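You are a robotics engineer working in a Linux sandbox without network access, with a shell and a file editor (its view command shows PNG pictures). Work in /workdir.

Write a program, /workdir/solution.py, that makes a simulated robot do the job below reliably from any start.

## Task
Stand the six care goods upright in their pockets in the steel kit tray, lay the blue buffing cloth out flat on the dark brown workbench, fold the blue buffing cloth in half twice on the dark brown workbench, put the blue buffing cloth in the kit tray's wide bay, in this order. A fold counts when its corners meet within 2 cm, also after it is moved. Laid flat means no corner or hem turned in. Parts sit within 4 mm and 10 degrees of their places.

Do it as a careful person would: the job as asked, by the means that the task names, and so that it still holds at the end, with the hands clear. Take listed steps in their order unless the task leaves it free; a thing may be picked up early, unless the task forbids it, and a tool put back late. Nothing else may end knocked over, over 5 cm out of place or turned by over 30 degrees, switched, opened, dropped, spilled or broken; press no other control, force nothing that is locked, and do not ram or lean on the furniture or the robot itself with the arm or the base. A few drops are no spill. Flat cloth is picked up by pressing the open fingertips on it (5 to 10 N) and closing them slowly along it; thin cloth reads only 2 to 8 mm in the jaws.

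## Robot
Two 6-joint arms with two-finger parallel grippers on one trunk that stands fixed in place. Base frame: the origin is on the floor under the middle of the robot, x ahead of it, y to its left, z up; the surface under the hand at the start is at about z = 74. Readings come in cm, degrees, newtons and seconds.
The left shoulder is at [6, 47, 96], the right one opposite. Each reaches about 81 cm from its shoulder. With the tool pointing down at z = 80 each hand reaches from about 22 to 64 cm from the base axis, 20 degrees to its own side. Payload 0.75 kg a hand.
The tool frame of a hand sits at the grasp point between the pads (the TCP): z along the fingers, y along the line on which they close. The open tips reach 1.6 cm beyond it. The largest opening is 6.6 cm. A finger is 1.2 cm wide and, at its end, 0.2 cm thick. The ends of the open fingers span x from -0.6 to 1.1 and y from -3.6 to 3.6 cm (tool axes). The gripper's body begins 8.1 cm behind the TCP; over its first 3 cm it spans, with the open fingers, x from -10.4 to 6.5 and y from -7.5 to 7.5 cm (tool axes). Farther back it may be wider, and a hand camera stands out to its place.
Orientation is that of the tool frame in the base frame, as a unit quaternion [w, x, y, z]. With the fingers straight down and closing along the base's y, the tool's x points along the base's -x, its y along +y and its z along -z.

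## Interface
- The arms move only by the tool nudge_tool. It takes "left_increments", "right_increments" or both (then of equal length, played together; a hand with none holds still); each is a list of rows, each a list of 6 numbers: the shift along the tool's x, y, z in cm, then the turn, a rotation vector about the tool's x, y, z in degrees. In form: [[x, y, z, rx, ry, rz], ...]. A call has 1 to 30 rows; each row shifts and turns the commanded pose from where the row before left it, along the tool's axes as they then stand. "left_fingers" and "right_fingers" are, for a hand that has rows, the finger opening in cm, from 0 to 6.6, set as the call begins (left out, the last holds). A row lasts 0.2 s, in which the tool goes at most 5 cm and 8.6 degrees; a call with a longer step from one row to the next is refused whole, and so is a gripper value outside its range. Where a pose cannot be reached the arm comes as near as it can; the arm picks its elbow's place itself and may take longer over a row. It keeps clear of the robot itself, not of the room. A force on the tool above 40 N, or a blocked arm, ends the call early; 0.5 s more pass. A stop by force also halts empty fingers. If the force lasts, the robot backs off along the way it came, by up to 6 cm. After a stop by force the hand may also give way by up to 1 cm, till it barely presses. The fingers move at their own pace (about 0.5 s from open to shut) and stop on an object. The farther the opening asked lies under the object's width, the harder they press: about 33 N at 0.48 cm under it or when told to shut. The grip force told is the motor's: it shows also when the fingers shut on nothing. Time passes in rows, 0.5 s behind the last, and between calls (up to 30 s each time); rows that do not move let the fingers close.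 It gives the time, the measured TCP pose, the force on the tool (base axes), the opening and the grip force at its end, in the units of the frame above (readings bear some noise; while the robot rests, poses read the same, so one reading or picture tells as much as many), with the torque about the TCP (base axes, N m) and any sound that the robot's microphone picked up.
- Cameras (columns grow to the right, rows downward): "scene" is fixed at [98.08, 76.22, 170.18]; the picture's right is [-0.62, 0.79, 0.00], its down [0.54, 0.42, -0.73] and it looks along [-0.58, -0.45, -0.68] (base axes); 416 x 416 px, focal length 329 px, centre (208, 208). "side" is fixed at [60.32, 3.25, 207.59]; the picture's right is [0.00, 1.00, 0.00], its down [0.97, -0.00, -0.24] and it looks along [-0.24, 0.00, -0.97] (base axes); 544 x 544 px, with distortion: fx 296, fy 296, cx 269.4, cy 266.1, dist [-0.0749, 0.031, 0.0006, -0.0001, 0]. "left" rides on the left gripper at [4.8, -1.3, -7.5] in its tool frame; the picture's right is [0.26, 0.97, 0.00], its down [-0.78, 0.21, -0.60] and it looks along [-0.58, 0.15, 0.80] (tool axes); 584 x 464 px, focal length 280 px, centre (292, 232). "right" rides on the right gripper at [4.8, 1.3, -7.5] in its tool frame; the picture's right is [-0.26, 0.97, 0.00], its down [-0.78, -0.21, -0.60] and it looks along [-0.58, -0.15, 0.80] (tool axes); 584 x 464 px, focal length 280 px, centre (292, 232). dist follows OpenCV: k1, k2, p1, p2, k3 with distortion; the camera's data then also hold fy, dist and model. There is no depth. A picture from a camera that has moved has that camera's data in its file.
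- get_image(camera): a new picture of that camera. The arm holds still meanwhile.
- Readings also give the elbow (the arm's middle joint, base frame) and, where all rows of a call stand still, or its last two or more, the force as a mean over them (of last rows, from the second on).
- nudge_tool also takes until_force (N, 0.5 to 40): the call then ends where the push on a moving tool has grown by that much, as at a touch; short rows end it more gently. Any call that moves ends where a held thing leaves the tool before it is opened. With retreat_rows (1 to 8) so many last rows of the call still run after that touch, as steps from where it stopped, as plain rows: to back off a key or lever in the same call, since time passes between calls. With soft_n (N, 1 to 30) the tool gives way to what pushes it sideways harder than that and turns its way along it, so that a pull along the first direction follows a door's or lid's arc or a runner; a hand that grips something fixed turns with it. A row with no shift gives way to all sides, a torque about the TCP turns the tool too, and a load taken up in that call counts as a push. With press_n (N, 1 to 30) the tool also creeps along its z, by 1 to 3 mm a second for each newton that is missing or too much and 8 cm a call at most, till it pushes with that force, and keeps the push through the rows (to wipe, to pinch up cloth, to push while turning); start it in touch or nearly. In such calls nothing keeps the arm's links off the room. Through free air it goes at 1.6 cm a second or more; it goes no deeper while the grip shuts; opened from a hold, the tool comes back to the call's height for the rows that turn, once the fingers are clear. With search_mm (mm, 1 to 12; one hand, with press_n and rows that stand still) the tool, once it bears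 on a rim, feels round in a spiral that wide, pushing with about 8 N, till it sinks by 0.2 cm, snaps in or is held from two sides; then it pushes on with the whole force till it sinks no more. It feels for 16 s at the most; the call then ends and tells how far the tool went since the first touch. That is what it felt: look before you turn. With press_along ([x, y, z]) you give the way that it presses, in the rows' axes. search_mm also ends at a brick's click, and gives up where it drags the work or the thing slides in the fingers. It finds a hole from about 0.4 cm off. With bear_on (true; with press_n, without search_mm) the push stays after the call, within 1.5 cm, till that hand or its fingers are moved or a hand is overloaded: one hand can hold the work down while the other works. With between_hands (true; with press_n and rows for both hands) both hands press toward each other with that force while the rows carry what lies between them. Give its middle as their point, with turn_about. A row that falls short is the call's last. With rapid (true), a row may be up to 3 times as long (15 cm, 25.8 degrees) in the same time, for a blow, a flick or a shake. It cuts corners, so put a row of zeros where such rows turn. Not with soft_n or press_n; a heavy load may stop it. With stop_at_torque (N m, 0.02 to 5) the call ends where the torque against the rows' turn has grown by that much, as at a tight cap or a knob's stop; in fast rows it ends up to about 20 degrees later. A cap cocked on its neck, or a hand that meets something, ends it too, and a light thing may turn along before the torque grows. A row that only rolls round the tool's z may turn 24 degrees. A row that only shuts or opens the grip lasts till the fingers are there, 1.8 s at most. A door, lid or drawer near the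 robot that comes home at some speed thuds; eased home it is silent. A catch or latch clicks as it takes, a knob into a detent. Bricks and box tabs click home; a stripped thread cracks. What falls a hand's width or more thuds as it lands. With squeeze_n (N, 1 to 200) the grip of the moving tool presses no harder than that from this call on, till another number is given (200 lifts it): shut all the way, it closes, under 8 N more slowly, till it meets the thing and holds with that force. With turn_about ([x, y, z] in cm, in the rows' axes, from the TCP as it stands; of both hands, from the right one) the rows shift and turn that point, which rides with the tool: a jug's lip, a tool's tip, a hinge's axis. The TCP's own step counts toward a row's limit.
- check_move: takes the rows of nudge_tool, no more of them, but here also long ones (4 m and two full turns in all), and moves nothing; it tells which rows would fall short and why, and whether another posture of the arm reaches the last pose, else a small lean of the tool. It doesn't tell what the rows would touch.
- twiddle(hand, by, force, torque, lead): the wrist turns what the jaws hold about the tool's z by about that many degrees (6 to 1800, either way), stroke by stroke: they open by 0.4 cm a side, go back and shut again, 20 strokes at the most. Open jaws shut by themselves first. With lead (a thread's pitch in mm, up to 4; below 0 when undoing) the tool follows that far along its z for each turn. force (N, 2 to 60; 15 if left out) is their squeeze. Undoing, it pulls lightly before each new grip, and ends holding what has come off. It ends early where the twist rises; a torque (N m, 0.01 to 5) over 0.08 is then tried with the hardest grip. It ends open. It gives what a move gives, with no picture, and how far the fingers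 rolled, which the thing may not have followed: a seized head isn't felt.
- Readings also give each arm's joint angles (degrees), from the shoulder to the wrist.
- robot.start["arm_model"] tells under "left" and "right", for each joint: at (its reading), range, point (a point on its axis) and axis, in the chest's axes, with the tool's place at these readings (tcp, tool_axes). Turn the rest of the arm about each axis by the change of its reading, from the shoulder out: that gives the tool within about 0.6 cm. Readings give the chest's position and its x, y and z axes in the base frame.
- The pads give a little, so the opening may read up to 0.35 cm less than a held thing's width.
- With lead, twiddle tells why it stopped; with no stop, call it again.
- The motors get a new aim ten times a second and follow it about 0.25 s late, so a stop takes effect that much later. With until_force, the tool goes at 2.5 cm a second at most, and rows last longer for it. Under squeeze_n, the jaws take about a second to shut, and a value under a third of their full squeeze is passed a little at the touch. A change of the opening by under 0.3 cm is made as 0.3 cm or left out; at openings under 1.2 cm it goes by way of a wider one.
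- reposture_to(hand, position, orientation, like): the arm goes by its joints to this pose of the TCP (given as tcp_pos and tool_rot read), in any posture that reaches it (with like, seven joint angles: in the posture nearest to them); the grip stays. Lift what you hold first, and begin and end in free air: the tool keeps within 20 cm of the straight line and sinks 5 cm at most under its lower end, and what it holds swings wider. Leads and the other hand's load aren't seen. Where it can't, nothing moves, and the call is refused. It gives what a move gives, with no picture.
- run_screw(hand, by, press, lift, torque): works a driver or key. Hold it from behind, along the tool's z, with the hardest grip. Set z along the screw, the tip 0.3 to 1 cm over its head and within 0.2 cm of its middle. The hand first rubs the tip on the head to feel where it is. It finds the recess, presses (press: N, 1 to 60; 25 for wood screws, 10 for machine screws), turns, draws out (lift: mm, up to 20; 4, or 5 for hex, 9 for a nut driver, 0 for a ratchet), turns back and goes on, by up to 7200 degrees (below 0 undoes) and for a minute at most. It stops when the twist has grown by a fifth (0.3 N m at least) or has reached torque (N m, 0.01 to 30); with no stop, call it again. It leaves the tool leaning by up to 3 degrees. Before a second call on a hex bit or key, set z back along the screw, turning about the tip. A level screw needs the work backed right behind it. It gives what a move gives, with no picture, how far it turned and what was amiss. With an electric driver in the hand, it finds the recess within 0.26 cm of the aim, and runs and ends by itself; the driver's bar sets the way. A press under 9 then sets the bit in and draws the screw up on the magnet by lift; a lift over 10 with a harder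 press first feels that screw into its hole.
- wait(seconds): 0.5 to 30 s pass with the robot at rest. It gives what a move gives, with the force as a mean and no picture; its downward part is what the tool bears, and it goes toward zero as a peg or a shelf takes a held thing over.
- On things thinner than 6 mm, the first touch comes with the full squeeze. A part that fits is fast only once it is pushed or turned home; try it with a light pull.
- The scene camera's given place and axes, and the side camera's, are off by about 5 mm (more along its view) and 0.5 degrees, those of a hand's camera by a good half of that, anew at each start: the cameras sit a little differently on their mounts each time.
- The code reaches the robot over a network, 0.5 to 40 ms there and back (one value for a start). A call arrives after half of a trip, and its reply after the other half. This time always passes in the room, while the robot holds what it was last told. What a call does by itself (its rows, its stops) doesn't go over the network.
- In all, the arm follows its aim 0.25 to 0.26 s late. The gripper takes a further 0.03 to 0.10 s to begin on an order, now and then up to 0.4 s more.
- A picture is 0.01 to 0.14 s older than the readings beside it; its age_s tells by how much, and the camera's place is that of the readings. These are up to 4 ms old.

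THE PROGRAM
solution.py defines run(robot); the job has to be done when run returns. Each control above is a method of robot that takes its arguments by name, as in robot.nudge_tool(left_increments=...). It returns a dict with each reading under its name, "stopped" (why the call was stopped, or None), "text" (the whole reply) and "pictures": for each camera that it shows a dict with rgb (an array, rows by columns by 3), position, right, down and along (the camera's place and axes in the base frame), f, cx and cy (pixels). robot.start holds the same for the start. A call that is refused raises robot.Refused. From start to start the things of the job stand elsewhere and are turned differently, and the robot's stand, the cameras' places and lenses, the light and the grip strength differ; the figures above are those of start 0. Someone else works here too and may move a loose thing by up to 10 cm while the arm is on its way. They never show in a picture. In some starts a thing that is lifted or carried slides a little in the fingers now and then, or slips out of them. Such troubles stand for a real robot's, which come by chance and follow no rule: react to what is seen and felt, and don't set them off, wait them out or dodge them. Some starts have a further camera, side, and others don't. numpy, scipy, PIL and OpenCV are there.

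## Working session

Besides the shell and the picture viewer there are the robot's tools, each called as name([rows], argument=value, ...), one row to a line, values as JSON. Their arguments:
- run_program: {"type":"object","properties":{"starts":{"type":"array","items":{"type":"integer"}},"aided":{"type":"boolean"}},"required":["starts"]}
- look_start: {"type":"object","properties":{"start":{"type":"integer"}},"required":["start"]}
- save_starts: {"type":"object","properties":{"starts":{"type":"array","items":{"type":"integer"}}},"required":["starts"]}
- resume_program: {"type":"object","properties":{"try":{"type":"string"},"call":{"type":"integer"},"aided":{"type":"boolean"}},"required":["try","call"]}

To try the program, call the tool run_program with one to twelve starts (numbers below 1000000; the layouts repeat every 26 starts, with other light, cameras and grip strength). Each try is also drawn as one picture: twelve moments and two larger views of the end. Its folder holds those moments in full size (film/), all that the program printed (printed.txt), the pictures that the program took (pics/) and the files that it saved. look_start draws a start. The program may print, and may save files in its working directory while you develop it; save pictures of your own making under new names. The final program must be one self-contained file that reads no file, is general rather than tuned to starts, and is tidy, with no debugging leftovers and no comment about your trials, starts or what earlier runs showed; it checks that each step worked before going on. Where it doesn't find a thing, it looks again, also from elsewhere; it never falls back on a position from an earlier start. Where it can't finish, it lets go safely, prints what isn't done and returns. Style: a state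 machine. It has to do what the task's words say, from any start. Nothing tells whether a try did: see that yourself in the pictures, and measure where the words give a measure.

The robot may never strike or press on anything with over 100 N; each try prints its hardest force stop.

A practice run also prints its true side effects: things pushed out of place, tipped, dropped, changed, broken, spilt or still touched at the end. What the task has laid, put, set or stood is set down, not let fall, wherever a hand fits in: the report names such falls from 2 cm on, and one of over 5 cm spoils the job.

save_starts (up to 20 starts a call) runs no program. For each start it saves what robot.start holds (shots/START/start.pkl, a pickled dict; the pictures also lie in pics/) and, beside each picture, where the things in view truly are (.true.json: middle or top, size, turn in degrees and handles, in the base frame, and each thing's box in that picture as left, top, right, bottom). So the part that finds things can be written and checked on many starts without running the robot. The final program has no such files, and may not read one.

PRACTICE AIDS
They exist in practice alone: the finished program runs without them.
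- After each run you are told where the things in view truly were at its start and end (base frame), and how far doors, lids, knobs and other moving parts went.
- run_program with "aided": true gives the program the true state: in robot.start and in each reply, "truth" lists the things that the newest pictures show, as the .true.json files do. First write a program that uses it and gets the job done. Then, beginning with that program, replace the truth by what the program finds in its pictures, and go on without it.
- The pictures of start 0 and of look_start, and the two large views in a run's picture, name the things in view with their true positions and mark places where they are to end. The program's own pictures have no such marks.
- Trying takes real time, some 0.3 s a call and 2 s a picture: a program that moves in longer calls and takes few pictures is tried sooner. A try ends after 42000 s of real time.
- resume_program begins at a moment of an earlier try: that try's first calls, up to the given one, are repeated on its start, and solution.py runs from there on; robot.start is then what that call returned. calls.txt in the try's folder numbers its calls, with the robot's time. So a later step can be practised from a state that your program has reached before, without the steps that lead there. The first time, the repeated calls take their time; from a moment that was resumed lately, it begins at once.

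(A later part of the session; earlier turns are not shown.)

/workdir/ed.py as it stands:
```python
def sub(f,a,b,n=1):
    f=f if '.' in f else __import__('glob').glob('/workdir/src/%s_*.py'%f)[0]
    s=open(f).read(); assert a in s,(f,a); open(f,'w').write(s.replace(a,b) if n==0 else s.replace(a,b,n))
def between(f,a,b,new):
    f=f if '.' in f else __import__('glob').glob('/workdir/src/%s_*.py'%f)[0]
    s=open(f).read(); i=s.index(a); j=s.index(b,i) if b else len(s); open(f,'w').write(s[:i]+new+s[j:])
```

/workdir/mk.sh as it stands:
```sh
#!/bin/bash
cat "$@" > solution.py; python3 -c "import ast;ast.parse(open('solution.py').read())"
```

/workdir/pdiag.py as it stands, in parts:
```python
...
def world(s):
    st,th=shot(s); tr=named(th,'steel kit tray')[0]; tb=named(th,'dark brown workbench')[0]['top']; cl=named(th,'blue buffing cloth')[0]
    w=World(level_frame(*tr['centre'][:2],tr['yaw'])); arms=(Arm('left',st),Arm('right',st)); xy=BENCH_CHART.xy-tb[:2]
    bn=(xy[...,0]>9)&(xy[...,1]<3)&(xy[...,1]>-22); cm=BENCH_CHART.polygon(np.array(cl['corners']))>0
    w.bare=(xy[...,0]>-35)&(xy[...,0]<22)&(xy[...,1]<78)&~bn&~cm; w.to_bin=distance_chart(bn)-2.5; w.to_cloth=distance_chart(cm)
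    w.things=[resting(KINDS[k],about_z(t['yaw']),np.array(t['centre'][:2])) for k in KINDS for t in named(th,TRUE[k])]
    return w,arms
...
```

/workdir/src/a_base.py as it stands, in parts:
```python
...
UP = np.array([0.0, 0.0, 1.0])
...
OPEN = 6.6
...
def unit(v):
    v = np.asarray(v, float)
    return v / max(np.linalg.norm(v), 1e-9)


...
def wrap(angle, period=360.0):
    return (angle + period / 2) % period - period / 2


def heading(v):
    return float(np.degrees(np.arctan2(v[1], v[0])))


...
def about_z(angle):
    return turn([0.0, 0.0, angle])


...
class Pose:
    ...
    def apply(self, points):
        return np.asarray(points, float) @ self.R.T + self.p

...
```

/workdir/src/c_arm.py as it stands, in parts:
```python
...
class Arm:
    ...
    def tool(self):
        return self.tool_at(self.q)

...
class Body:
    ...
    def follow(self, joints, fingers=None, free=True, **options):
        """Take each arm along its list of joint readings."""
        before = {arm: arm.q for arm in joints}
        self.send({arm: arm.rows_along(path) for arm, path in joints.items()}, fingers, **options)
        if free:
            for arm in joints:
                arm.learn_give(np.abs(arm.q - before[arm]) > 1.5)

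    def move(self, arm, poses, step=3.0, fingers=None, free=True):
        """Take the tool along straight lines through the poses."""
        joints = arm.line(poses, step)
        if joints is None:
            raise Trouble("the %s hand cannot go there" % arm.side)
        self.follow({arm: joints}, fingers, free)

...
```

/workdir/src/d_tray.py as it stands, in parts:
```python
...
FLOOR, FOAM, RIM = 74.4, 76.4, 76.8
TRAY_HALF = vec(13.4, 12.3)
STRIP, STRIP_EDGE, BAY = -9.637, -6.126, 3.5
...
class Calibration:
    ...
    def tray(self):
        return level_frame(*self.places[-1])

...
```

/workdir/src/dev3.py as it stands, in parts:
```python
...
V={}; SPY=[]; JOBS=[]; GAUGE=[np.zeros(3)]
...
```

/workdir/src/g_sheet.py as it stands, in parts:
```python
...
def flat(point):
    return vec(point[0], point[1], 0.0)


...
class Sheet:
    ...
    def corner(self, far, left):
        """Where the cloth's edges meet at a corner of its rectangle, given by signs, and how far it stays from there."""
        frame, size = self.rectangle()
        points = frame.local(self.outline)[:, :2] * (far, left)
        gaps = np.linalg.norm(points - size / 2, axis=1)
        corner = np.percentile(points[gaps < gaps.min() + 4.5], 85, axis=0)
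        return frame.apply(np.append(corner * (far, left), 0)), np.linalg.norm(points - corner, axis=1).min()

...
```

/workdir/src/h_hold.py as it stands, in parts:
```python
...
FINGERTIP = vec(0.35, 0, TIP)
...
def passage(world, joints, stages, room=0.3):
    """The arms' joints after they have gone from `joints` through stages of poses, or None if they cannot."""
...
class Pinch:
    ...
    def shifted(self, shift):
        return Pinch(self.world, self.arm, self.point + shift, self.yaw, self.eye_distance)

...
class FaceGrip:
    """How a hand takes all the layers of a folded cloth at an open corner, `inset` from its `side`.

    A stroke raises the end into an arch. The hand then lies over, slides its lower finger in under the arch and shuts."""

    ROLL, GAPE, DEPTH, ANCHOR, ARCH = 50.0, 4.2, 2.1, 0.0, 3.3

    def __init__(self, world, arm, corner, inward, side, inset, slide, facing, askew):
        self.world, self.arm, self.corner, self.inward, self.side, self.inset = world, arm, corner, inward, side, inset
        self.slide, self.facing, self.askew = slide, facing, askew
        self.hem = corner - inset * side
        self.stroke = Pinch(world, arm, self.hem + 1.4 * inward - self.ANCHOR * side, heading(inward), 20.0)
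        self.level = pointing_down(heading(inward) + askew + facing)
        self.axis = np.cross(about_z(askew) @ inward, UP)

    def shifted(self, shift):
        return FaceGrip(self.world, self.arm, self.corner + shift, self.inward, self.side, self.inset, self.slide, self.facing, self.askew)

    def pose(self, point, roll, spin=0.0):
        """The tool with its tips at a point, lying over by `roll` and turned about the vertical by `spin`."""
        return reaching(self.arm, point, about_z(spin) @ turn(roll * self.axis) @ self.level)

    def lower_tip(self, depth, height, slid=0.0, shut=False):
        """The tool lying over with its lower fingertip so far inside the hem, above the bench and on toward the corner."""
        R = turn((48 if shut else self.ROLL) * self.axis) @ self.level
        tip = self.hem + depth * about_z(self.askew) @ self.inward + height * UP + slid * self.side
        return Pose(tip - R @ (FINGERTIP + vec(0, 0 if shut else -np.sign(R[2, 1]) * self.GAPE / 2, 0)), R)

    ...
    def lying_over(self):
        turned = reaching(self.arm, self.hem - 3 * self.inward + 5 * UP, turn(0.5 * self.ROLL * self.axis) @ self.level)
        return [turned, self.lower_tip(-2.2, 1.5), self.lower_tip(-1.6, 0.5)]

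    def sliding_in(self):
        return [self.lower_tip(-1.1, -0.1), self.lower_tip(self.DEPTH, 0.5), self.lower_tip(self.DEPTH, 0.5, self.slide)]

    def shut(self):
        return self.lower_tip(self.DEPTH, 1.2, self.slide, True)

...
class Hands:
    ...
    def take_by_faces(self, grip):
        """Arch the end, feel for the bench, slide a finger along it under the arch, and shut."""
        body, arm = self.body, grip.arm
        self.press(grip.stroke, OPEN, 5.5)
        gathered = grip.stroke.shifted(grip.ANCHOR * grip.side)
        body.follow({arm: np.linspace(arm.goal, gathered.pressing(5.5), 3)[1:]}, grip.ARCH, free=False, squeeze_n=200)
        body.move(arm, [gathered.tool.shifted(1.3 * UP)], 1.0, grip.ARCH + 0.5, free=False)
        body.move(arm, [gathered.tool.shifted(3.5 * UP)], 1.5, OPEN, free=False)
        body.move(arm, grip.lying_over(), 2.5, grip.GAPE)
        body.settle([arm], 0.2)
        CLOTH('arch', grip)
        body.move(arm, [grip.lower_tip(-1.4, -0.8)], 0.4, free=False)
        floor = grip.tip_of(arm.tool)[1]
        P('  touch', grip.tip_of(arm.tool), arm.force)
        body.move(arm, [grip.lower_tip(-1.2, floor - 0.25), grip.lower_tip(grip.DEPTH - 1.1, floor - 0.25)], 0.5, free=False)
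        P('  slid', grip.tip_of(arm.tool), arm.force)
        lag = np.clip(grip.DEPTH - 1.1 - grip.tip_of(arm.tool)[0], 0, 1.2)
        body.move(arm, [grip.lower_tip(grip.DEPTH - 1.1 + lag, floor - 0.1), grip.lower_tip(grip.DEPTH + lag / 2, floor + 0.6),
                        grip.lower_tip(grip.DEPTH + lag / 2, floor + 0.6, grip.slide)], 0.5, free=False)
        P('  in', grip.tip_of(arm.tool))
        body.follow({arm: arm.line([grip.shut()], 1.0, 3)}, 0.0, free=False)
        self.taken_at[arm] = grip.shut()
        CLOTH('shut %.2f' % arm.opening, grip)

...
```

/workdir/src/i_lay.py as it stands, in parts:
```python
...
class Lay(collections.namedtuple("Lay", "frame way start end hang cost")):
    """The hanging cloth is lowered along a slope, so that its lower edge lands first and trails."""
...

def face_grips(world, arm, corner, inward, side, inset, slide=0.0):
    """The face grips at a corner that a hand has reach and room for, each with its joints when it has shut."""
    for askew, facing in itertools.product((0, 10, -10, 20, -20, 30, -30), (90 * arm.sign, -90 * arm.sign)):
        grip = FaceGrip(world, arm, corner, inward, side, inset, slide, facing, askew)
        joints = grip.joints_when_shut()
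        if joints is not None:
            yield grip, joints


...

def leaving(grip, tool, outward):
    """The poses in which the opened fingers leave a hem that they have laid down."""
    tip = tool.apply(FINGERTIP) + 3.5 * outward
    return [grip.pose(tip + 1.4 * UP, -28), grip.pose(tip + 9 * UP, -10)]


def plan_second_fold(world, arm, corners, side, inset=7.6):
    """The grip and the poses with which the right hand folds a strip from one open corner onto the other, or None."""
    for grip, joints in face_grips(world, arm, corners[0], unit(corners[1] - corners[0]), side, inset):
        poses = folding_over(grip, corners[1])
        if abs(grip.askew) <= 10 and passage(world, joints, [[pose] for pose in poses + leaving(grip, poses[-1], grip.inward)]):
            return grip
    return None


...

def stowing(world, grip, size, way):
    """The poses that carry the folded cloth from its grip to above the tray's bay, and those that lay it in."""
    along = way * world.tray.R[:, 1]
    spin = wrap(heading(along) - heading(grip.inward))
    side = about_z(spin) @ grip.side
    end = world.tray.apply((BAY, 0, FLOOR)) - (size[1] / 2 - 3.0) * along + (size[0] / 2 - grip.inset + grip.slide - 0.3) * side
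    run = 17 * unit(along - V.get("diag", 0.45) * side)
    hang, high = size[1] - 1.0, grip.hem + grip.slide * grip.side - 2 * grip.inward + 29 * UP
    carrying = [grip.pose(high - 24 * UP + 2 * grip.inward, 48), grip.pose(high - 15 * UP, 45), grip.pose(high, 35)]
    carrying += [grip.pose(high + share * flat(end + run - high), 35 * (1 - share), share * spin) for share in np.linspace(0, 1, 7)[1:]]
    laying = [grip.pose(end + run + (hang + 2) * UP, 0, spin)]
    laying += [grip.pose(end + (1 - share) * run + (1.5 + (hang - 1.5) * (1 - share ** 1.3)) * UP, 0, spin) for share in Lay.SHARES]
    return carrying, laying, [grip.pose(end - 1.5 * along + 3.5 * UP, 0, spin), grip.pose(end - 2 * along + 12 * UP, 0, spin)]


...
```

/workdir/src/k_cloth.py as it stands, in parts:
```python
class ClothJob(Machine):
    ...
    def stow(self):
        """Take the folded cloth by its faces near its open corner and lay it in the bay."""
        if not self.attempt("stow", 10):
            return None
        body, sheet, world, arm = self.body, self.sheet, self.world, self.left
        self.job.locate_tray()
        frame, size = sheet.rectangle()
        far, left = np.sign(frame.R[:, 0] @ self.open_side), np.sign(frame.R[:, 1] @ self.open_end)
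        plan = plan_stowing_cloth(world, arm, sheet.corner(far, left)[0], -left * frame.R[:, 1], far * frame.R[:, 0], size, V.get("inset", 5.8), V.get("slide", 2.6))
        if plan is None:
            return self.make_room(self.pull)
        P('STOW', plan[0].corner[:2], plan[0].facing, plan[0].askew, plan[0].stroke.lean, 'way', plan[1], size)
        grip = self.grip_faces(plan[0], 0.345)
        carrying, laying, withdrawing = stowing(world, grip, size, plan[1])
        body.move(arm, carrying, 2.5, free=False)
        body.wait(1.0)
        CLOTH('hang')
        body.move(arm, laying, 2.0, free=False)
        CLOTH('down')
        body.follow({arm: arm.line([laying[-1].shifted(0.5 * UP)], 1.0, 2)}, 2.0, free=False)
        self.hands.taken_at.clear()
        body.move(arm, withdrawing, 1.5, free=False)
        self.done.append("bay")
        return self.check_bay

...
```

```bash
cd /workdir && cat src/f_plan.py | sed -n 1,351p
```

```text
# ---------------------------------------------------------------- what stands where, and how to move it

BIN_TOP, BIN_HALF, HEAP_TOP = 85.7, 14.0, 80.0
PLATE_FRONT, PLATE_TOP = 18.3, 84.0


@functools.lru_cache(maxsize=None)
def gripper_cloud(opening):
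    """Points all over the gripper and the wrist, in the tool frame."""
    parts = [box_points(np.linspace(-10.4, 6.5, 12), np.linspace(-7.5, 7.5, 11), (-8.1,)),
             box_points((-10.4, 6.5), np.linspace(-7.5, 7.5, 11), (-9.6, -11.1)),
             round_points(*[(4.5, z) for z in (-14, -17, -20, -23)])[::3]]
    for side in (-1, 1):
        sections = finger_points(side, opening).reshape(3, 4, 3)
        for a, b in zip(sections, sections[1:]):
            corners = np.linspace(a, b, 8)
            parts += [corners.reshape(-1, 3), ((corners[:, :2] + corners[:, 2:]) / 2).reshape(-1, 3)]
    return np.vstack(parts)


def distance_chart(mask):
    """For each cell of the bench's chart, the distance in cm to the nearest cell of the mask."""
    return np.minimum(cv2.distanceTransform((~mask).astype(np.uint8), cv2.DIST_L2, 3) * BENCH_CHART.cell, 99)


def on_chart(chart, points):
    """Values of a chart of the bench under the points."""
    index = np.clip(np.round(BENCH_CHART.cells(points)), 0, np.array(BENCH_CHART.shape[::-1]) - 1).astype(int)
    return chart[index[..., 1], index[..., 0]]


class World:
    """What is known to stand on the bench."""

    def __init__(self, tray):
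        self.tray, self.tray_doubt = tray, np.zeros((3, 3))
        self.things, self.cramped = [], []
        self.bare = np.zeros(BENCH_CHART.shape, bool)
        self.to_bin = self.to_cloth = self.to_any = self.room = distance_chart(self.bare)

    def chart(self, views):
        """Note where the bench is bare, and where the bin and the cloth are."""
        self.bare = np.any([bench_grain(view)[1] > 0 for view in views], axis=0)
        points = BENCH_CHART.points(BENCH)

        def covered_by(colour):
            seen = np.any([(sample(view.likeness(colour), view.project(points)) > 0.5) & view.shows(view.project(points))
                           for view in views], axis=0)
            return cv2.morphologyEx((seen & ~self.bare).astype(np.uint8), cv2.MORPH_OPEN, np.ones((7, 7), np.uint8)) > 0

        self.to_bin = distance_chart(covered_by("orange")) - 2.5
        self.to_cloth = distance_chart(covered_by("blue") & (ndimage.binary_fill_holes(
            cv2.morphologyEx(self.bare.astype(np.uint8), cv2.MORPH_CLOSE, np.ones((25, 25), np.uint8)))))

    def chart_rim(self, views):
        """Find the bin's pale rim, which juts out well beyond its foot."""
        pixels = [view.project(BENCH_CHART.points(BIN_TOP - 1.2)) for view in views]
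        shown = [view.shows(own) for view, own in zip(views, pixels)]
        glow = [sample(np.clip(tint[..., 0] - tint[..., 1] - 0.25, 0, 0.3) * np.clip(tint[..., 2], 0, 2), own)
                for view, own in zip(views, pixels) for tint in [view.tint - view.bench_tint.astype(np.float32)]]
        glow = np.float32(sum(np.multiply(glow, shown)) / (sum(shown) + 0.5))
        x, y = np.meshgrid(np.arange(-2, 22, BENCH_CHART.cell), np.arange(-16, 16, BENCH_CHART.cell))
        inside = np.minimum(x, BIN_HALF - np.abs(y))
        match = cv2.matchTemplate(glow, np.float32(np.sign(inside) * (np.abs(inside) < 1.2)), cv2.TM_CCORR)
        row, column = np.unravel_index(match.argmax(), match.shape)
        x, y, _ = np.moveaxis(BENCH_CHART.points(0) - BENCH_CHART.points(0)[row, column] - (2, 16, 0), 2, 0)
        rim = (x > 0) & (np.abs(y) < BIN_HALF)
        P('  rim', match.max(), BENCH_CHART.points(0)[row, column] + (2, 16, 0))
        self.to_bin = distance_chart(rim) - 0.8 if (self.to_bin[rim] < 0).any() else self.to_bin - 5

    def chart_room(self, views, cloth):
        """Note the open bench on which the cloth may be laid, and how far each place is from what stands there."""
        bare = np.any([bench_grain(view)[1] > 0 for view in views], axis=0)
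        self.bare = self.bare | bare
        points = BENCH_CHART.points(BENCH)
        tray = (np.abs(self.tray.local(points)[..., :2]) < TRAY_HALF).all(2)
        free = ndimage.binary_fill_holes(cv2.morphologyEx((bare | cloth).astype(np.uint8), cv2.MORPH_CLOSE, np.ones((15, 15)))) & ~tray
        rags = np.any([(sample(view.likeness("yellow"), view.project(points)) > 0.5) & view.shows(view.project(points)) for view in views], 0)
        rags = ndimage.binary_opening(rags & ~bare & ~ndimage.binary_dilation(tray, iterations=40), iterations=3)
        self.to_cloth = distance_chart(rags)
        standing = [np.linalg.norm(points - thing.middle, axis=2) < 5 for thing in self.things if thing.pocket is None]
        standing = np.any([tray, rags, self.to_bin < 2, points[..., 0] < PLATE_FRONT, *standing], 0)
        self.to_any, self.room = distance_chart(standing), distance_chart(standing | ~free)

    def surface(self):
        """Where the bench is, going by its bare parts."""
        seen = cv2.morphologyEx(self.bare.astype(np.uint8), cv2.MORPH_OPEN, np.ones((15, 15), np.uint8))
        return cv2.fillConvexPoly(np.zeros_like(seen), cv2.convexHull(cv2.findNonZero(seen)), 1) > 0

    def tray_touched(self, by=1.0):
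        self.tray_doubt = self.tray_doubt + np.diag((by * vec(0.3, 0.3, 1.0)) ** 2)

    def move_tray(self, tray):
        for thing in self.things:
            if thing.pocket is not None:
                thing.pose = tray @ self.tray.inverse() @ thing.pose
        self.tray = tray

    def track_tray(self, view):
        """Fit a hand's view to the tray, and move the tray by its likely share of the misfit.

        Returns the tray as it stands relative to that camera and how unsure its pockets' place is, or None."""
        view, read = copy.copy(view), view.pose
        for thing in self.things:
            if thing.pocket is not None:
                view.hide(thing.points, 4)
        goods = np.max([view.likeness(colour) for colour in ("red", "yellow", "green", "pink", "blue")], axis=0) > 0.7
        view.hidden = view.hidden | cv2.dilate(cv2.erode(goods.astype(np.uint8), np.ones((5, 5))), np.ones((15, 15)))
        lever = -np.column_stack([np.eye(6)[:, :2], np.append(np.radians(np.cross(UP, read.p - self.tray.p)), UP)])
        scatter = np.linalg.inv(spread(0.2, 0.2, 0.15, 0.4, 0.4, 0.4)) + lever @ self.tray_doubt @ lever.T
        fits = []
        for shift in [np.zeros(3)] + [0.6 * direction(angle) for angle in range(0, 360, 60)]:
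            view.pose = read
            share, information = fit_view(view, self.tray.shifted(shift), np.linalg.inv(scatter), (12, 8, 5, 3, 3))
            fits.append((share - 0.05 * norm(shift), shift, view.pose, information))
            if share > 0.85:
                break
        share, shift, pose, information = max(fits, key=lambda fit: fit[0])
        P('  tray share %.2f' % share, len(fits), len(visible_edges(view, self.tray)[0]), shift, read.twist_to(pose))
        if share < 0.68:
            return None
        seen = read @ pose.inverse() @ self.tray.shifted(shift)
        x, y, yaw = self.tray_doubt @ lever.T @ np.linalg.solve(scatter, read.twist_to(pose))
        noise = np.linalg.inv(information + 1e-3 * np.eye(6))
        self.tray_doubt = self.tray_doubt - self.tray_doubt @ lever.T @ np.linalg.solve(scatter + noise, lever @ self.tray_doubt)
        self.move_tray(self.tray.moved(vec(x + shift[0], y + shift[1], 0, 0, 0, yaw)))
        swing = np.hstack([np.eye(3), np.radians(np.cross(np.eye(3), seen.apply((STRIP, 0, FOAM)) - read.p)).T])[:2]
        return seen, np.sqrt(np.trace(swing @ np.linalg.inv(np.linalg.inv(scatter) + information) @ swing.T))

    @staticmethod
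    def on_bench(point):
        return 14 < point[0] < 88 and -60 < point[1] < 84

    def level_at(self, point):
        """The height of the surface under a point."""
        x, y, _ = self.tray.local(point)
        return BENCH if abs(x) > TRAY_HALF[0] or abs(y) > TRAY_HALF[1] else FOAM if x < STRIP_EDGE else FLOOR

    def pocket_pose(self, number, yaw=0.0):
        return Pose(np.append(POCKETS[number][1], FLOOR), about_z(yaw))

    def in_pocket(self, number, checked=False):
        return Thing(KINDS[POCKETS[number][0]], self.tray @ self.pocket_pose(number), number, checked)

    def gaps(self, points, without=None):
        """The least distance of the points from each thing that is in the way."""
        local = self.tray.local(points)
        walls = np.maximum(np.abs((np.abs(local[:, :2]) - TRAY_HALF + 0.2).max(1)) - 0.2, local[:, 2] - RIM)
        foam = solid_distances(local - vec(STRIP, 0, BENCH), vec(3.55, 12, FOAM - BENCH))
        columns = np.maximum(np.hypot(points[:, 0] - 6, np.abs(points[:, 1]) - 47) - 14, points[:, 2] - 98)
        gaps = [points[:, 2] - BENCH, walls, foam, np.minimum(np.maximum(points[:, 0] - PLATE_FRONT, points[:, 2] - PLATE_TOP), columns),
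                np.maximum(on_chart(self.to_bin, points), points[:, 2] - BIN_TOP),
                np.maximum(on_chart(self.to_cloth, points), points[:, 2] - HEAP_TOP) + 0.3]
        return np.array([gap.min() for gap in gaps + [t.distances(points) for t in self.things if t is not without]])

    def carrying_path(self, start, end, cloud, without):
        """Poses from start to end, each as low as lets the cloud pass over everything."""
        twist = start.twist_to(end)
        shares = np.linspace(0, 1, int(max(norm(twist[:3]) / 1.5, norm(twist[3:]) / 8)) + 3)
        poses, rises = [start.toward(end, share) for share in shares], []
        for pose in poses:
            points = pose.apply(cloud)
            rises.append(next((rise for rise in range(14) if self.gaps(points + rise * UP, without).min() > 1.0), 14))
        rises = ndimage.maximum_filter1d(rises, 3)
        steps = np.abs(np.subtract.outer(range(len(poses)), range(len(poses))))
        return [pose.shifted(rise * UP) for pose, rise in zip(poses, (rises - 1.2 * steps).max(1))]


def entry_poses(kind, way, steepness):
    """Poses that take a thing into its pocket, relative to its seat: tilted, it dips the corner that lies
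    toward heading `way` in, leans it against the walls there, and rights itself along them."""
    toward = np.sign(direction(way).round(3)) if kind.symmetry else direction(way)
    corner = toward * kind.size / 2
    slope = steepness * toward * np.minimum((0.6 if kind.symmetry else 0.8) / kind.size, 0.27)
    dip = 0.6 * steepness
    poses = []
    for tilt, inward, depth in ((1, -0.25, -0.7), (1, -0.25, dip), (1, 0.22, dip), (0, 0.18, 1.0)):
        R = turn(tilt * np.degrees(np.arctan(norm(slope))) * np.cross(UP, unit(slope)))
        poses.append(Pose(corner - R @ corner + inward * toward + (FOAM - FLOOR - depth) * UP, R))
    return poses


class Transfer:
    """One way to move a thing: with which arm and grasp (the tool in the thing's frame), and where to.

    Fingers that close `askew` to the thing's faces turn it by that much."""

    def __init__(self, arm, thing, tool, width, askew):
        self.arm, self.thing, self.width, self.askew = arm, thing, width, askew
        self.approach = thing.pose.inverse() @ tool
        self.grasp = Pose(thing.pose.p, about_z(askew) @ thing.pose.R).inverse() @ tool
        self.wide, self.loose = min(OPEN, width + 2.6 + abs(askew) / 15), min(OPEN, width + 0.8)
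        self.target = self.pocket = self.joints = None
        self.cost = 0.0

    def standoff(self, tool):
        """The tool lifted until its fingertips are above the thing."""
        points = (tool @ self.grasp.inverse()).apply(self.thing.kind.points)
        return tool.shifted((points[:, 2].max() + 1.5 - tool.apply(finger_points(1, 0))[:, 2].min()) * UP)

    def way_in(self):
        """The tool high above the thing, just above it, and at the grasp."""
        tool = self.thing.pose @ self.approach
        standoff = self.standoff(tool)
        return standoff.shifted(max(85 - standoff.apply(GRIPPER)[:, 2].min(), 0) * UP), standoff, tool

    def viewpoint(self, blank):
        """Joints near the way in from which the hand's camera sees the whole thing."""
        arm, view = self.arm, copy.copy(blank)
        for q in itertools.chain([arm.joints_for(self.way_in()[0], self.joints)], arm.viewpoints(self.thing.middle, (23, 27, 32, 38))):
            if q is not None:
                view.pose = arm.camera_at(q)[0]
                if view.frames(view.project(self.thing.points), 25).all():
                    return q
        raise Trouble("the %s cannot be seen from nearby" % self.thing.kind.name)

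    def station(self, world, tool, opening, headroom=8):
        """Joints and cost of having the hand at a pose, or None where it cannot come or does not fit."""
        q = self.arm.joints_for(tool, np.zeros(6))
        if q is None or abs(q[5]) > 160 or self.arm.joints_for(tool.shifted(headroom * UP), q) is None:
            return None
        gaps = world.gaps(tool.apply(gripper_cloud(opening)), self.thing)
        if gaps.min() < 0.12:
            return None
        strain = 0.1 * max(30 - q[2], 0) + 0.1 * max(22 - q[4], 0) + 0.5 * max(q[1] - 65, 0)
        return q, 3 * (np.maximum(1.3 - gaps, 0) ** 2).sum() + strain

    def path(self, world, start, end, held):
        cloud = np.vstack([gripper_cloud(self.width), held.apply(self.thing.kind.points[::2])])
        return world.carrying_path(start, end, cloud, self.thing)

    def to(self, world, target, pocket=None):
        """This transfer ending at a target pose, or None."""
        station = self.station(world, target @ self.grasp, self.loose if pocket is not None else self.wide)
        if station is None:
            return None
        transfer = copy.copy(self)
        transfer.target, transfer.pocket = target, pocket
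        transfer.cost += station[1] + norm(turn_of(target.R @ self.thing.pose.R.T)) / 150
        return transfer

    def entries(self, world, held):
        """The ways into the pocket that the hand has room for, the best first."""
        kind, found = self.thing.kind, []
        for way, steepness in itertools.product(range(45, 405, 90 if kind.symmetry else 45), (1.0, 0.7, 0.4)):
            poses = entry_poses(kind, way, steepness)
            stations = [self.station(world, self.target @ pose @ held.inverse(), self.width, 0) for pose in poses]
            if all(stations):
                found.append((max(cost for _, cost in stations) + 12 * (1 - steepness), poses))
        return [poses for _, poses in sorted(found, key=lambda entry: entry[0])]

    def passable(self, world):
        start, end = (tool.shifted(3.2 * UP) for tool in (self.thing.pose @ self.approach, self.target @ self.grasp))
        joints = self.arm.line(self.path(world, start, end, self.grasp.inverse()), 3.0, seed=self.joints)
        return joints is not None and all(q[4] > 11 and abs(q[3]) < 100 for q in joints)


def grasps(world, arm, thing, leans, askews=(0,), stretch=0.0):
    """The transfers that can take a thing up as it stands or lies, the easiest first.

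    At a `stretch` of 1 the fingertips take it high up and at its near end."""
    kind, axes = thing.kind, thing.pose.R
    if not kind.symmetry and abs(axes[2, 2]) > 0.7:
        outward = heading(thing.middle - arm.shoulder)
        closings, askews = [(outward + yaw, kind.size[0]) for yaw in range(0, 360, 15)], (0,)
    else:
        level = [(np.cross(axes[:, 2], UP), kind.size[0])] if not kind.symmetry else \
            [(axes[:, i], kind.size[i]) for i in (0, 1) if abs(axes[2, i]) < 0.4]
        closings = [(heading(axis) + side, width) for axis, width in level for side in (-90, 90)]
    found = []
    for (yaw, width), lean, askew in itertools.product(closings, leans, askews):
        if askew and width > 3:
            continue
        pad = thing.pose.apply(kind.grip * UP) if thing.upright else thing.middle
        pad[2] = max(pad[2], thing.points[:, 2].min() + 1.6)
        R = pointing_down(yaw + askew, lean)
        length = np.abs(direction(yaw) @ axes) @ kind.size if kind.symmetry else 0.0
        nearer = max(length / 2 - 1.0 - 0.3 * width * abs(np.tan(np.radians(askew))), 0)
        pad += stretch * ((kind.high_grip - kind.grip) * UP * thing.upright - nearer * direction(yaw) - 0.35 * R[:, 2])
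        tool = Pose(pad - R @ PAD, R)
        transfer = Transfer(arm, thing, tool, width, askew)
        station = transfer.station(world, tool, transfer.wide)
        if station is not None:
            transfer.joints, transfer.lean = station[0], lean
            transfer.cost = station[1] + abs(lean) / 12 + abs(askew) / 5 + 3.0 * (width > 5.2) + abs(station[0][5]) / 200
            found.append(transfer)
    return sorted(found, key=lambda transfer: transfer.cost)


def cheapest(world, transfers):
    ranked = sorted((transfer for transfer in transfers if transfer), key=lambda transfer: transfer.cost)
    return next((transfer for transfer in ranked[:12] if transfer.passable(world)), None)


def plan_stowing(world, arm, thing):
    """A transfer that takes a standing thing straight to a free pocket of its kind, or None."""
    taken = [other.pocket for other in world.things if other is not thing]
    pockets = [n for n, pocket in enumerate(POCKETS) if pocket[0] == thing.kind.name and n not in taken]
    if not thing.upright:
        return None
    return cheapest(world, [grasp.to(world, world.tray @ world.pocket_pose(n, yaw), n)
                            for grasp in grasps(world, arm, thing, (0, 10, 20))[:8] for n in pockets
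                            for yaw in range(0, 360, thing.kind.symmetry or 45)])


def free_spots(world, thing, home, limit):
    """Places on the bench with room for a thing and within `limit` of `home`, the handiest first."""
    roomy = distance_chart(~ndimage.binary_closing(world.bare, iterations=4))
    spots = []
    for xy in box_points(np.arange(28, 78, 2.0), np.arange(-25, 72, 2.0), (0,))[:, :2]:
        reach, way = norm(xy - home), norm(xy - thing.middle[:2])
        if reach < limit:
            gap = world.gaps(np.append(xy, BENCH + 2)[None], thing)[1:].min()
            room = min(gap, on_chart(roomy, xy) + 2)
            if room > 6 or (way < 7 and gap > 4.5):
                spots.append((max(reach - 53, 0) + max(28 - reach, 0) + 0.5 * max(10 - room, 0) + way / 15, xy))
    return [xy for _, xy in sorted(spots, key=lambda spot: spot[0])]


def plan_standing(world, options, home, limit=np.inf):
    """A transfer with one of these grasps that stands their thing on the bench near `home`, or None."""
    thing = options[0].thing
    upended = np.eye(3) if thing.pose.R[2, 2] > -0.5 else turn((0, 90, 0))
    for xy in free_spots(world, thing, home, limit)[:120]:
        transfer = cheapest(world, [
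            grasp.to(world, resting(thing.kind, about_z(yaw + heading(thing.pose.R[:, 0])) @ upended, xy).pose)
            for grasp in options if norm(xy - grasp.arm.shoulder[:2]) < 76 for yaw in range(0, 360, 15)])
        if transfer:
            return transfer
    return None


def plan_staging(world, arms, thing, stretch):
    """A transfer that stands a thing where the left hand takes it more easily, or None."""
    home = arms[0].shoulder[:2]
    options = [grasp for arm in arms
               for grasp in grasps(world, arm, thing, (-45, -30, 0, 15, 25, 30, 35, 40, 44, 48, 51, 54, 57, 60),
                                   (0, -15, 15, -28, 28, -38, 38) if thing.upright else (0,), stretch)[:6 if thing.upright else 16]]
    limit = max(norm(thing.middle[:2] - home) - 1.5, 56) if thing.upright else np.inf
    return plan_standing(world, options, home, limit) if options else None


def plan_next(world, arms, things):
    """The next transfer: straight into a pocket if that can be done, else to a better place on the bench."""
    nearest = sorted(things, key=lambda thing: norm(thing.middle - arms[0].shoulder))
    lowest = sorted(nearest, key=lambda thing: thing.kind.size[2])
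    plans = itertools.chain((plan_stowing(world, arms[0], thing) for thing in lowest),
                            (plan_staging(world, arms, thing, stretch) for stretch in (0, 0.5, 1) for thing in nearest))
    return next((plan for plan in plans if plan), None)
```

```bash
cd /workdir && cat > /tmp/e.py <<'EOF'
from ed import *
sub('h',"    ROLL, GAPE, DEPTH, ANCHOR, ARCH = 50.0, 4.2, 2.1, 0.0, 3.3\n","    ROLL, GAPE, DEPTH, ARCH = 50.0, 4.2, 2.1, 3.3\n")
sub('h',"side, inset, slide, facing, askew):","side, inset, facing, askew):")
sub('h',"self.slide, self.facing, self.askew = slide, facing, askew","self.facing, self.askew = facing, askew")
sub('h',"1.4 * inward - self.ANCHOR * side,","1.4 * inward,")
sub('h',"self.inset, self.slide, self.facing","self.inset, self.facing")
sub('h',"height, slid=0.0, shut=False)","height, shut=False)")
sub('h',"so far inside the hem, above the bench and on toward the corner.","so far inside the hem and above the bench.")
sub('h',"height * UP + slid * self.side","height * UP")
sub('h',", self.lower_tip(self.DEPTH, 0.5, self.slide)]","]")
sub('h',"self.DEPTH, 1.2, self.slide, True)","self.DEPTH, 1.2, True)")
between('h',"        gathered = grip.stroke.shifted","        body.move(arm, grip.lying_over()",'''        body.follow({arm: [arm.goal] * 2}, grip.ARCH, free=False, squeeze_n=200)
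        body.move(arm, [grip.stroke.tool.shifted(1.3 * UP)], 1.0, grip.ARCH + 0.5, free=False)
        body.move(arm, [grip.stroke.tool.shifted(3.5 * UP)], 1.5, OPEN, free=False)
''')
sub('h',"""floor + 0.6),
                        grip.lower_tip(grip.DEPTH + lag / 2, floor + 0.6, grip.slide)], 0.5, free=False)""","floor + 0.6)], 0.5, free=False)")
sub('i',"inset, slide=0.0):","inset):"); sub('i',"inset, slide, facing","inset, facing")
between('i',"def leaving(","def plan_second_fold",'''def leaving(grip, tool, outward, roll=-28.0, spin=0.0):
    """The poses in which the opened fingers leave a hem that they have laid down."""
    tip = tool.apply(FINGERTIP) + 3.3 * outward
    return [grip.pose(tip + 1.4 * UP, roll, spin), grip.pose(tip + 9 * UP, roll / 3, spin)]


''')
between('i',"def stowing(",None,'''def stowing(world, grip, size, way, roll):
    """The poses that carry the folded cloth from its grip to above the tray's bay, those that lay it in and those that leave it."""
    along = way * world.tray.R[:, 1]
    spin = wrap(heading(along) - heading(grip.inward))
    side = about_z(spin) @ grip.side
    end = world.tray.apply((BAY, 0, FLOOR)) - (TRAY_HALF[1] - V.get("wall", 3.6) - grip.DEPTH) * along + (size[0] / 2 - grip.inset - 0.3) * side
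    run = V.get("run", 16) * unit(along - V.get("diag", 0.3) * side)
    hang, high = size[1] - 1.0, grip.hem - 2 * grip.inward + 29 * UP
    carrying = [grip.pose(high - 24 * UP + 2 * grip.inward, 48), grip.pose(high - 15 * UP, 45), grip.pose(high, 35)]
    carrying += [grip.pose(high + share * flat(end + run - high), 35 * (1 - share), share * spin) for share in np.linspace(0, 1, 7)[1:]]
    laying = [grip.pose(end + run + (hang + 2) * UP, 0, spin)]
    laying += [grip.pose(end + (1 - share) * run + (1.2 + (hang - 1.2) * (1 - share ** 1.3)) * UP, roll * share ** 2, spin) for share in Lay.SHARES]
    return carrying, laying, leaving(grip, laying[-1], -along, 0.7 * roll, spin)


def plan_stowing_cloth(world, arm, corner, inward, side, size, inset):
    """The grip with which the left hand takes the folded cloth, the way that it lies in the bay and the hand's roll there, or None."""
    for grip, joints in face_grips(world, arm, corner, inward, side, inset):
        for roll, way in itertools.product((40, 32, 24, 16, 8), (1, -1)):
            carrying, laying, withdrawing = stowing(world, grip, size, way, roll)
            if way * laying[-1].R[:, 2] @ world.tray.R[:, 1] > np.sin(np.radians(roll - 6)) \\
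                    and passage(world, joints, [[pose] for pose in carrying + laying + withdrawing]):
                return grip, way, roll
    return None
''')
sub('k',', V.get("inset", 5.8), V.get("slide", 2.6))',', V.get("inset", 5.8))')
sub('k',"'way', plan[1], size)","'way', plan[1:], size)")
sub('k',"stowing(world, grip, size, plan[1])","stowing(world, grip, size, *plan[1:])")
EOF
python3 /tmp/e.py && echo "x=0" > variants.txt && ./mk.sh src/[a-k]_*.py src/dev3.py; cat sim.py | head -120; grep -n "def follow" -A42 src/c_arm.py
```

```text
# offline run of the cloth states: exact arms, drawn pictures, scripted cloth
import sys,os,json,glob,traceback,types
args=sys.argv[1:]; os.makedirs('/tmp/sim%d'%os.getpid(),exist_ok=True); os.chdir('/tmp/sim%d'%os.getpid())
for _f in sorted(glob.glob('/workdir/src/[a-z]_*.py'))+['/workdir/src/dev3.py']: exec(compile(open(_f).read(),_f,'exec'))
class Fake: start={}; Refused=KeyError
Spy(Fake()); KEEP.clear(); VERBOSE='-v' in args; LINES=[]
def P(*a):
    t=' '.join(map(str,a))
    if VERBOSE or t.startswith(('FOLD','STOW',' plan','PULL','TROUBLE','  why','END')): print(t[:230])
SHOW=lambda j:None; EXTRA=lambda j,p:None
def truth(n):
    th={}
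    for f in glob.glob('/workdir/shots/%d/pics/*.true.json'%n):
        for t in json.load(open(f))['things']: th[t['name']]=t
    return th
TEX=Chart((0,-120),(110,90),0.2); S=types.SimpleNamespace()
def rect(frame,a,b): return frame.apply(np.array([(-a,-b,0),(a,-b,0),(a,b,0),(-a,b,0)])/2)
def paint():
    im=np.full(TEX.shape+(3,),(150,150,135),np.uint8); T=Pose(S.table,np.eye(3))
    for poly,col in ((rect(T,72,158),(59,55,54)),(rect(T.shifted(vec(25,-9.2,0)),36,27.5),(170,100,60)),(rect(T.shifted(vec(-3,-38,0)),15,15),(150,135,50)),(rect(S.tray,26.8,24.6),(170,170,170)),(S.cloth,(55,85,130))):
        im[TEX.polygon(poly)>0]=col
    S.im=im
def picture(self,cam):
    a=self.left if cam=='left' else self.right; pose=a.camera_at(a.q)[0]; SPY[0].n+=1
    pic=dict(rgb=np.zeros((464,584,3),np.uint8),position=pose.p,right=pose.R[:,0],down=pose.R[:,1],along=pose.R[:,2],f=280,cx=292,cy=232)
    pts=vec(25,-20,BENCH+0.2)+np.array([(0,0,0),(1,0,0),(1,1,0),(0,1,0)])*5; K=np.array([[280,0,291.5],[0,280,231.5],[0,0,1]])
    H=K@pose.R.T@np.column_stack([vec(0.2,0,0),vec(0,0.2,0),vec(*TEX.low,BENCH+0.2)-pose.p])
    pic['rgb']=cv2.warpPerspective(S.im,H,(584,464)); return View(pic)
def send(self,rows,fingers=None,**o):
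    SPY[0].n+=1; SPY[0].clock+=0.5+0.2*max(map(len,rows.values()))
    for a,r in rows.items():
        assert all(norm(x[:3])<=5 and norm(x[3:])<=8.6 for x in r),('row too long',max(norm(x[:3]) for x in r),max(norm(x[3:]) for x in r))
        a.q=a.goal.copy()
        if fingers is not None: a.opening=max(fingers,0.37)
    g=arms_apart({a:a.q for a in self.arms})
    if g<1: print('ARMS MEET %.1f'%g)
Body.send=send; Body.picture=picture; Body.wait=lambda s,t:None; Arm.learn_give=lambda s,m:None; Job.locate_tray=lambda s:(s.body.park(s.right),s.body.travel(s.left,next(s.left.viewpoints(s.world.tray.apply([0,0,FOAM]),(28,33,38),87))))
_expect=ClothJob.expect
def expect(s,lay,*a): S.lay=lay; _expect(s,lay,*a)
ClothJob.expect=expect
_let=Hands.let_go
def let_go(s,carry,o):
    _let(s,carry,o); l=S.lay; w=l.way
    if l.hang==26:
        S.cloth=rect(l.frame,WIDTH,LENGTH); S.hems+=1
        if S.hems==1:
            a,b=WIDTH/2,LENGTH/2; S.cloth=l.frame.apply(np.array([(-a,-b,0),(a-4,-b,0),(a,4-b,0),(a,b-4,0),(a-4,b,0),(-a,b,0)])*vec(w,1,1))
    elif l.hang==14.5: S.cloth=rect(l.frame,WIDTH/2,LENGTH)
    elif l.hang==22: S.cloth=l.frame.apply(np.array([(11.7,24.2,0),(-11.7,6.55,0),(-6.6,0,0),(-11.7,-6.55,0),(11.7,-24.2,0)])*vec(w,1,1))
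    else: S.cloth=l.frame.apply(np.array([(21,0,0),(5,11,0),(-23,0,0),(5,-11,0)])*vec(w,1,1))
    paint()
Hands.let_go=let_go
_att=ClothJob.attempt
ClothJob.attempt=lambda s,w,l:_att(s,w,min(l,5))
World.chart_rim=lambda s,v:setattr(s,'to_bin',s.to_bin+1.5)
Sheet.alignment=lambda s,a,b,p=4:0.8
Hands.stretch=lambda s,c,step,most:most-3
_fa=ClothJob.fold_again
def fold_again(s):
    r=_fa(s)
    if s.done[-1:]==['second fold']: S.cloth=rect(S.lay.frame@Pose((0,LENGTH/4,0),np.eye(3)),WIDTH/2,LENGTH/2); paint()
    return r
ClothJob.fold_again=fold_again
TABLES={(55,-35.5):(4,6,7,10,11,13,14,16,17,22,25),(60,-30.5):(0,1,2,20),(60,-20.5):(9,),(60,-10.5):(3,8,12,15,18,19,21,23),(65,-10.5):(5,),(50,-40.5):(24,)}
for n in [int(a) for a in args if a!='-v']:
    S.hems=0; th=truth(n); t=th['steel kit tray']; S.tray=level_frame(*t['centre'][:2],t['yaw']); S.table=next(vec(*k,BENCH) for k,v in TABLES.items() if n in v)
    S.cloth=np.array(th['blue buffing cloth']['corners']); m=S.cloth.mean(0); S.cloth=m+(S.cloth-m)*1.1; paint()
    with open('/workdir/runs/014_start1/ck_277.pkl','rb') as fh: pickle.load(fh); job=Loader(fh).load()
    w=job.world; w.cramped=[]; w.move_tray(S.tray); pts=BENCH_CHART.points(BENCH); col=sample(S.im,TEX.cells(pts))
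    w.bare=col[...,0]==59; w.to_bin=distance_chart((col[...,0]==170)&(col[...,1]==100))-2.5; w.to_cloth=distance_chart(col[...,2]==130)
    print('== layout',n,'tray',S.tray.p[:2],round(t['yaw']),'table',S.table[:2]); SPY[0].n=SPY[0].clock=0; t0=time.time()
    c=ClothJob(job)
    try: c.run(c.chart_bench); print('END',c.done,dict(c.attempts),'calls',SPY[0].n,'sim %.0f'%SPY[0].clock,'cpu %.0f'%(time.time()-t0))
    except Exception: print(traceback.format_exc()[-900:])
250:    def follow(self, joints, fingers=None, free=True, **options):
251-        """Take each arm along its list of joint readings."""
252-        before = {arm: arm.q for arm in joints}
253-        self.send({arm: arm.rows_along(path) for arm, path in joints.items()}, fingers, **options)
254-        if free:
255-            for arm in joints:
256-                arm.learn_give(np.abs(arm.q - before[arm]) > 1.5)
257-
258-    def move(self, arm, poses, step=3.0, fingers=None, free=True):
259-        """Take the tool along straight lines through the poses."""
260-        joints = arm.line(poses, step)
261-        if joints is None:
262-            raise Trouble("the %s hand cannot go there" % arm.side)
263-        self.follow({arm: joints}, fingers, free)
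264-
265-    def move_both(self, poses, step=3.0, fingers=None, free=True):
266-        """Take several tools along straight lines through their poses, in step with each other."""
267-        joints = {arm: [arm.goal] for arm in poses}
268-        for stage in zip(*poses.values()):
269-            count = max(arm.pieces(arm.tool_at(joints[arm][-1]), pose, step) for arm, pose in zip(poses, stage))
270-            for arm, pose in zip(poses, stage):
271-                part = arm.line([pose], step, count, joints[arm][-1])
272-                if part is None:
273-                    raise Trouble("the %s hand cannot go there" % arm.side)
274-                joints[arm] += part
275-        self.follow({arm: path[1:] for arm, path in joints.items()}, fingers, free)
276-
277-    def travel(self, arm, q, clear=87.0, fingers=None):
278-        """Swing the arm by its joints to q, raising it on the way so that the gripper stays above `clear`."""
279-        lowest = lambda joints: arm.tool_at(joints).apply(GRIPPER)[:, 2].min()
280-        clear = min(clear, lowest(arm.goal) - 0.3, lowest(q) - 0.3)
281-        for raised in (0, 6, 12, 18, 26, 36):
282-            middle = (arm.goal + q) / 2 - vec(0, raised, 0, 0, 0, 0)
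283-            path = arm.sweep(middle) + arm.sweep(q, middle) if raised else arm.sweep(q)
284-            if min(lowest(joints) for joints in path) >= clear:
285-                break
286-        self.follow({arm: path}, fingers)
287-
288-    def park(self, arm):
289-        """Take the hand up and out to its own side."""
290-        pose = Pose(vec(24, 66 * arm.sign, 106), pointing_down(45 * arm.sign))
291-        if norm(arm.tool.p - pose.p) > 5:
292-            self.rise(arm)
```

```bash
cd /workdir && cat allsim.sh; (timeout 550 python3 -u sim.py 9 3 4 6 | grep -E "^==|STOW|END|Error|TROUBLE" | cut -c1-130 > /tmp/s1 &  timeout 550 python3 -u sim.py 1 12 13 20| grep -E "^==|STOW|END|Error|TROUBLE" | cut -c1-130 > /tmp/s2; wait); cat /tmp/s1 /tmp/s2
```

```text
#!/bin/bash
(timeout 560 python3 -u sim.py 0 1 2 3 4 5 6 7 8 9 10 11 12 > /tmp/s1.txt 2>&1 & timeout 560 python3 -u sim.py 13 14 15 16 17 18 19 20 21 22 23 24 25 > /tmp/s2.txt 2>&1; wait)
cat /tmp/s1.txt /tmp/s2.txt | sed 's/array//g; s/  */ /g' | grep -E "${1:-^==|END|ARMS|Error}" | sed "s/'//g; s/flat, first fold, second fold, bay/ALL/; s/table.*//" | tr '\n' ' ' | sed 's/== layout/\n/g' | cut -c1-${2:-170}
== layout 9 tray [37.7 30.6] -90 table [ 60.  -20.5]
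STOW [42.8 -4. ] 90 0 12.0 way (-1, 16) [14.6 19.4]
END ['flat', 'first fold', 'second fold', 'bay'] {'spread': 4, 'pull': 1, 'first fold': 1, 'second fold': 1, 'stow': 1} calls 192 
== layout 3 tray [41.6 50.3] 177 table [ 60.  -10.5]
STOW [40.82 -0.36] 90 0 1.0 way (1, 16) [14.89 19.68]
END ['flat', 'first fold', 'second fold', 'bay'] {'spread': 4, 'pull': 1, 'first fold': 1, 'second fold': 1, 'stow': 1} calls 194 
== layout 4 tray [36.5 26.9] 171 table [ 55.  -35.5]
STOW [40.83 -4.93] 90 0 13.0 way (1, 16) [14.89 19.66]
END ['flat', 'first fold', 'second fold', 'bay'] {'spread': 4, 'pull': 1, 'first fold': 1, 'second fold': 1, 'stow': 1} calls 190 
== layout 6 tray [32.5 26. ] -88 table [ 55.  -35.5]
STOW [40.83 -4.93] 90 0 13.0 way (-1, 16) [14.89 19.66]
END ['flat', 'first fold', 'second fold', 'bay'] {'spread': 4, 'pull': 1, 'first fold': 1, 'second fold': 1, 'stow': 1} calls 188 
== layout 1 tray [37.1 32. ] -91 table [ 60.  -30.5]
STOW [41.68 -4.37] 90 0 14.0 way (-1, 16) [14.79 19.88]
TROUBLE stow the left hand cannot go there
STOW [41.66 -4.34] 90 0 14.0 way (-1, 16) [14.82 19.83]
TROUBLE stow the left hand cannot go there
STOW [41.66 -4.34] 90 0 14.0 way (-1, 16) [14.82 19.83]
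TROUBLE stow the left hand cannot go there
STOW [41.66 -4.34] 90 0 14.0 way (-1, 16) [14.82 19.83]
TROUBLE stow the left hand cannot go there
STOW [41.66 -4.34] 90 0 14.0 way (-1, 16) [14.82 19.83]
TROUBLE stow the left hand cannot go there
END ['flat', 'first fold', 'second fold'] {'spread': 4, 'pull': 1, 'first fold': 1, 'second fold': 1, 'stow': 6, 'trouble': 5} cal
== layout 12 tray [42.7 53.8] 178 table [ 60.  -10.5]
STOW [40.82 -0.36] 90 0 1.0 way (1, 16) [14.89 19.68]
END ['flat', 'first fold', 'second fold', 'bay'] {'spread': 4, 'pull': 1, 'first fold': 1, 'second fold': 1, 'stow': 1} calls 196 
== layout 13 tray [32.7 28.5] -92 table [ 55.  -35.5]
STOW [40.83 -4.93] 90 0 13.0 way (-1, 16) [14.89 19.66]
END ['flat', 'first fold', 'second fold', 'bay'] {'spread': 4, 'pull': 1, 'first fold': 1, 'second fold': 1, 'stow': 1} calls 196 
== layout 20 tray [38.  33.4] -90 table [ 60.  -30.5]
STOW [41.68 -4.37] 90 0 14.0 way (-1, 16) [14.79 19.88]
TROUBLE stow the left hand cannot go there
STOW [41.66 -4.34] 90 0 14.0 way (-1, 16) [14.82 19.83]
TROUBLE stow the left hand cannot go there
STOW [41.66 -4.34] 90 0 14.0 way (-1, 16) [14.82 19.83]
TROUBLE stow the left hand cannot go there
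STOW [41.66 -4.34] 90 0 14.0 way (-1, 16) [14.82 19.83]
TROUBLE stow the left hand cannot go there
STOW [41.66 -4.34] 90 0 14.0 way (-1, 16) [14.82 19.83]
TROUBLE stow the left hand cannot go there
END ['flat', 'first fold', 'second fold'] {'spread': 4, 'pull': 1, 'first fold': 1, 'second fold': 1, 'stow': 6, 'trouble': 5} cal
```

resume_program(try="125_start9", call=290, aided=true)

```text
start 9: the program ran to its end; ended at 649 s after 67 calls; force stops 0; side effects: none; picture: runs/135_start9/film.png
truly, at the start (base frame, cm): steel kit tray middle [37.7, 30.6, 75.4], turned -90.0 degrees; polish bottle middle [58.1, 51.8, 78.4], turned -51.0 degrees; wax jar middle [66.2, 19.2, 76.0], turned 170.0 degrees; buffing bar middle [59.6, 37.8, 77.1], turned -96.0 degrees; buffing bar middle [75.8, 47.4, 77.1], turned 123.0 degrees; scouring block middle [58.9, 43.6, 76.3], turned 135.0 degrees; hand brush middle [54.4, 17.9, 76.5], turned -58.0 degrees; blue buffing cloth middle [44.3, -0.5, 76.3], its own corners [[46.8, -5.8, 74.1], [55.5, -4.8, 74.1], [48.4, -5.9, 78.7], [31.8, 4.2, 74.1]], 21% lying open; dark brown workbench top [60.0, -20.5, 74.0], turned -90.0 degrees; kit tray's wide bay top [37.7, 27.1, 74.4], turned -90.0 degrees; sleeve nut middle [88.9, 34.0, 93.5], turned -90.0 degrees; washer middle [89.9, 34.0, 93.0], turned -90.0 degrees
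truly, at the end (base frame, cm): steel kit tray middle [37.7, 30.6, 75.4], turned -90.0 degrees; polish bottle middle [58.1, 51.8, 78.4], turned -51.0 degrees; wax jar middle [66.2, 19.2, 76.0], turned 170.0 degrees; buffing bar middle [59.6, 37.8, 77.1], turned -96.0 degrees; buffing bar middle [75.8, 47.4, 77.1], turned 123.0 degrees; scouring block middle [58.9, 43.6, 76.3], turned 135.0 degrees; hand brush middle [54.4, 17.9, 76.5], turned -58.0 degrees; blue buffing cloth middle [39.4, 27.2, 75.1], its own corners [[49.5, 21.2, 75.5], [47.3, 19.6, 74.5], [47.9, 19.3, 75.9], [46.8, 20.5, 75.4]], 25% lying open; dark brown workbench top [60.0, -20.5, 74.0], turned -90.0 degrees; kit tray's wide bay top [37.7, 27.1, 74.4], turned -90.0 degrees
```

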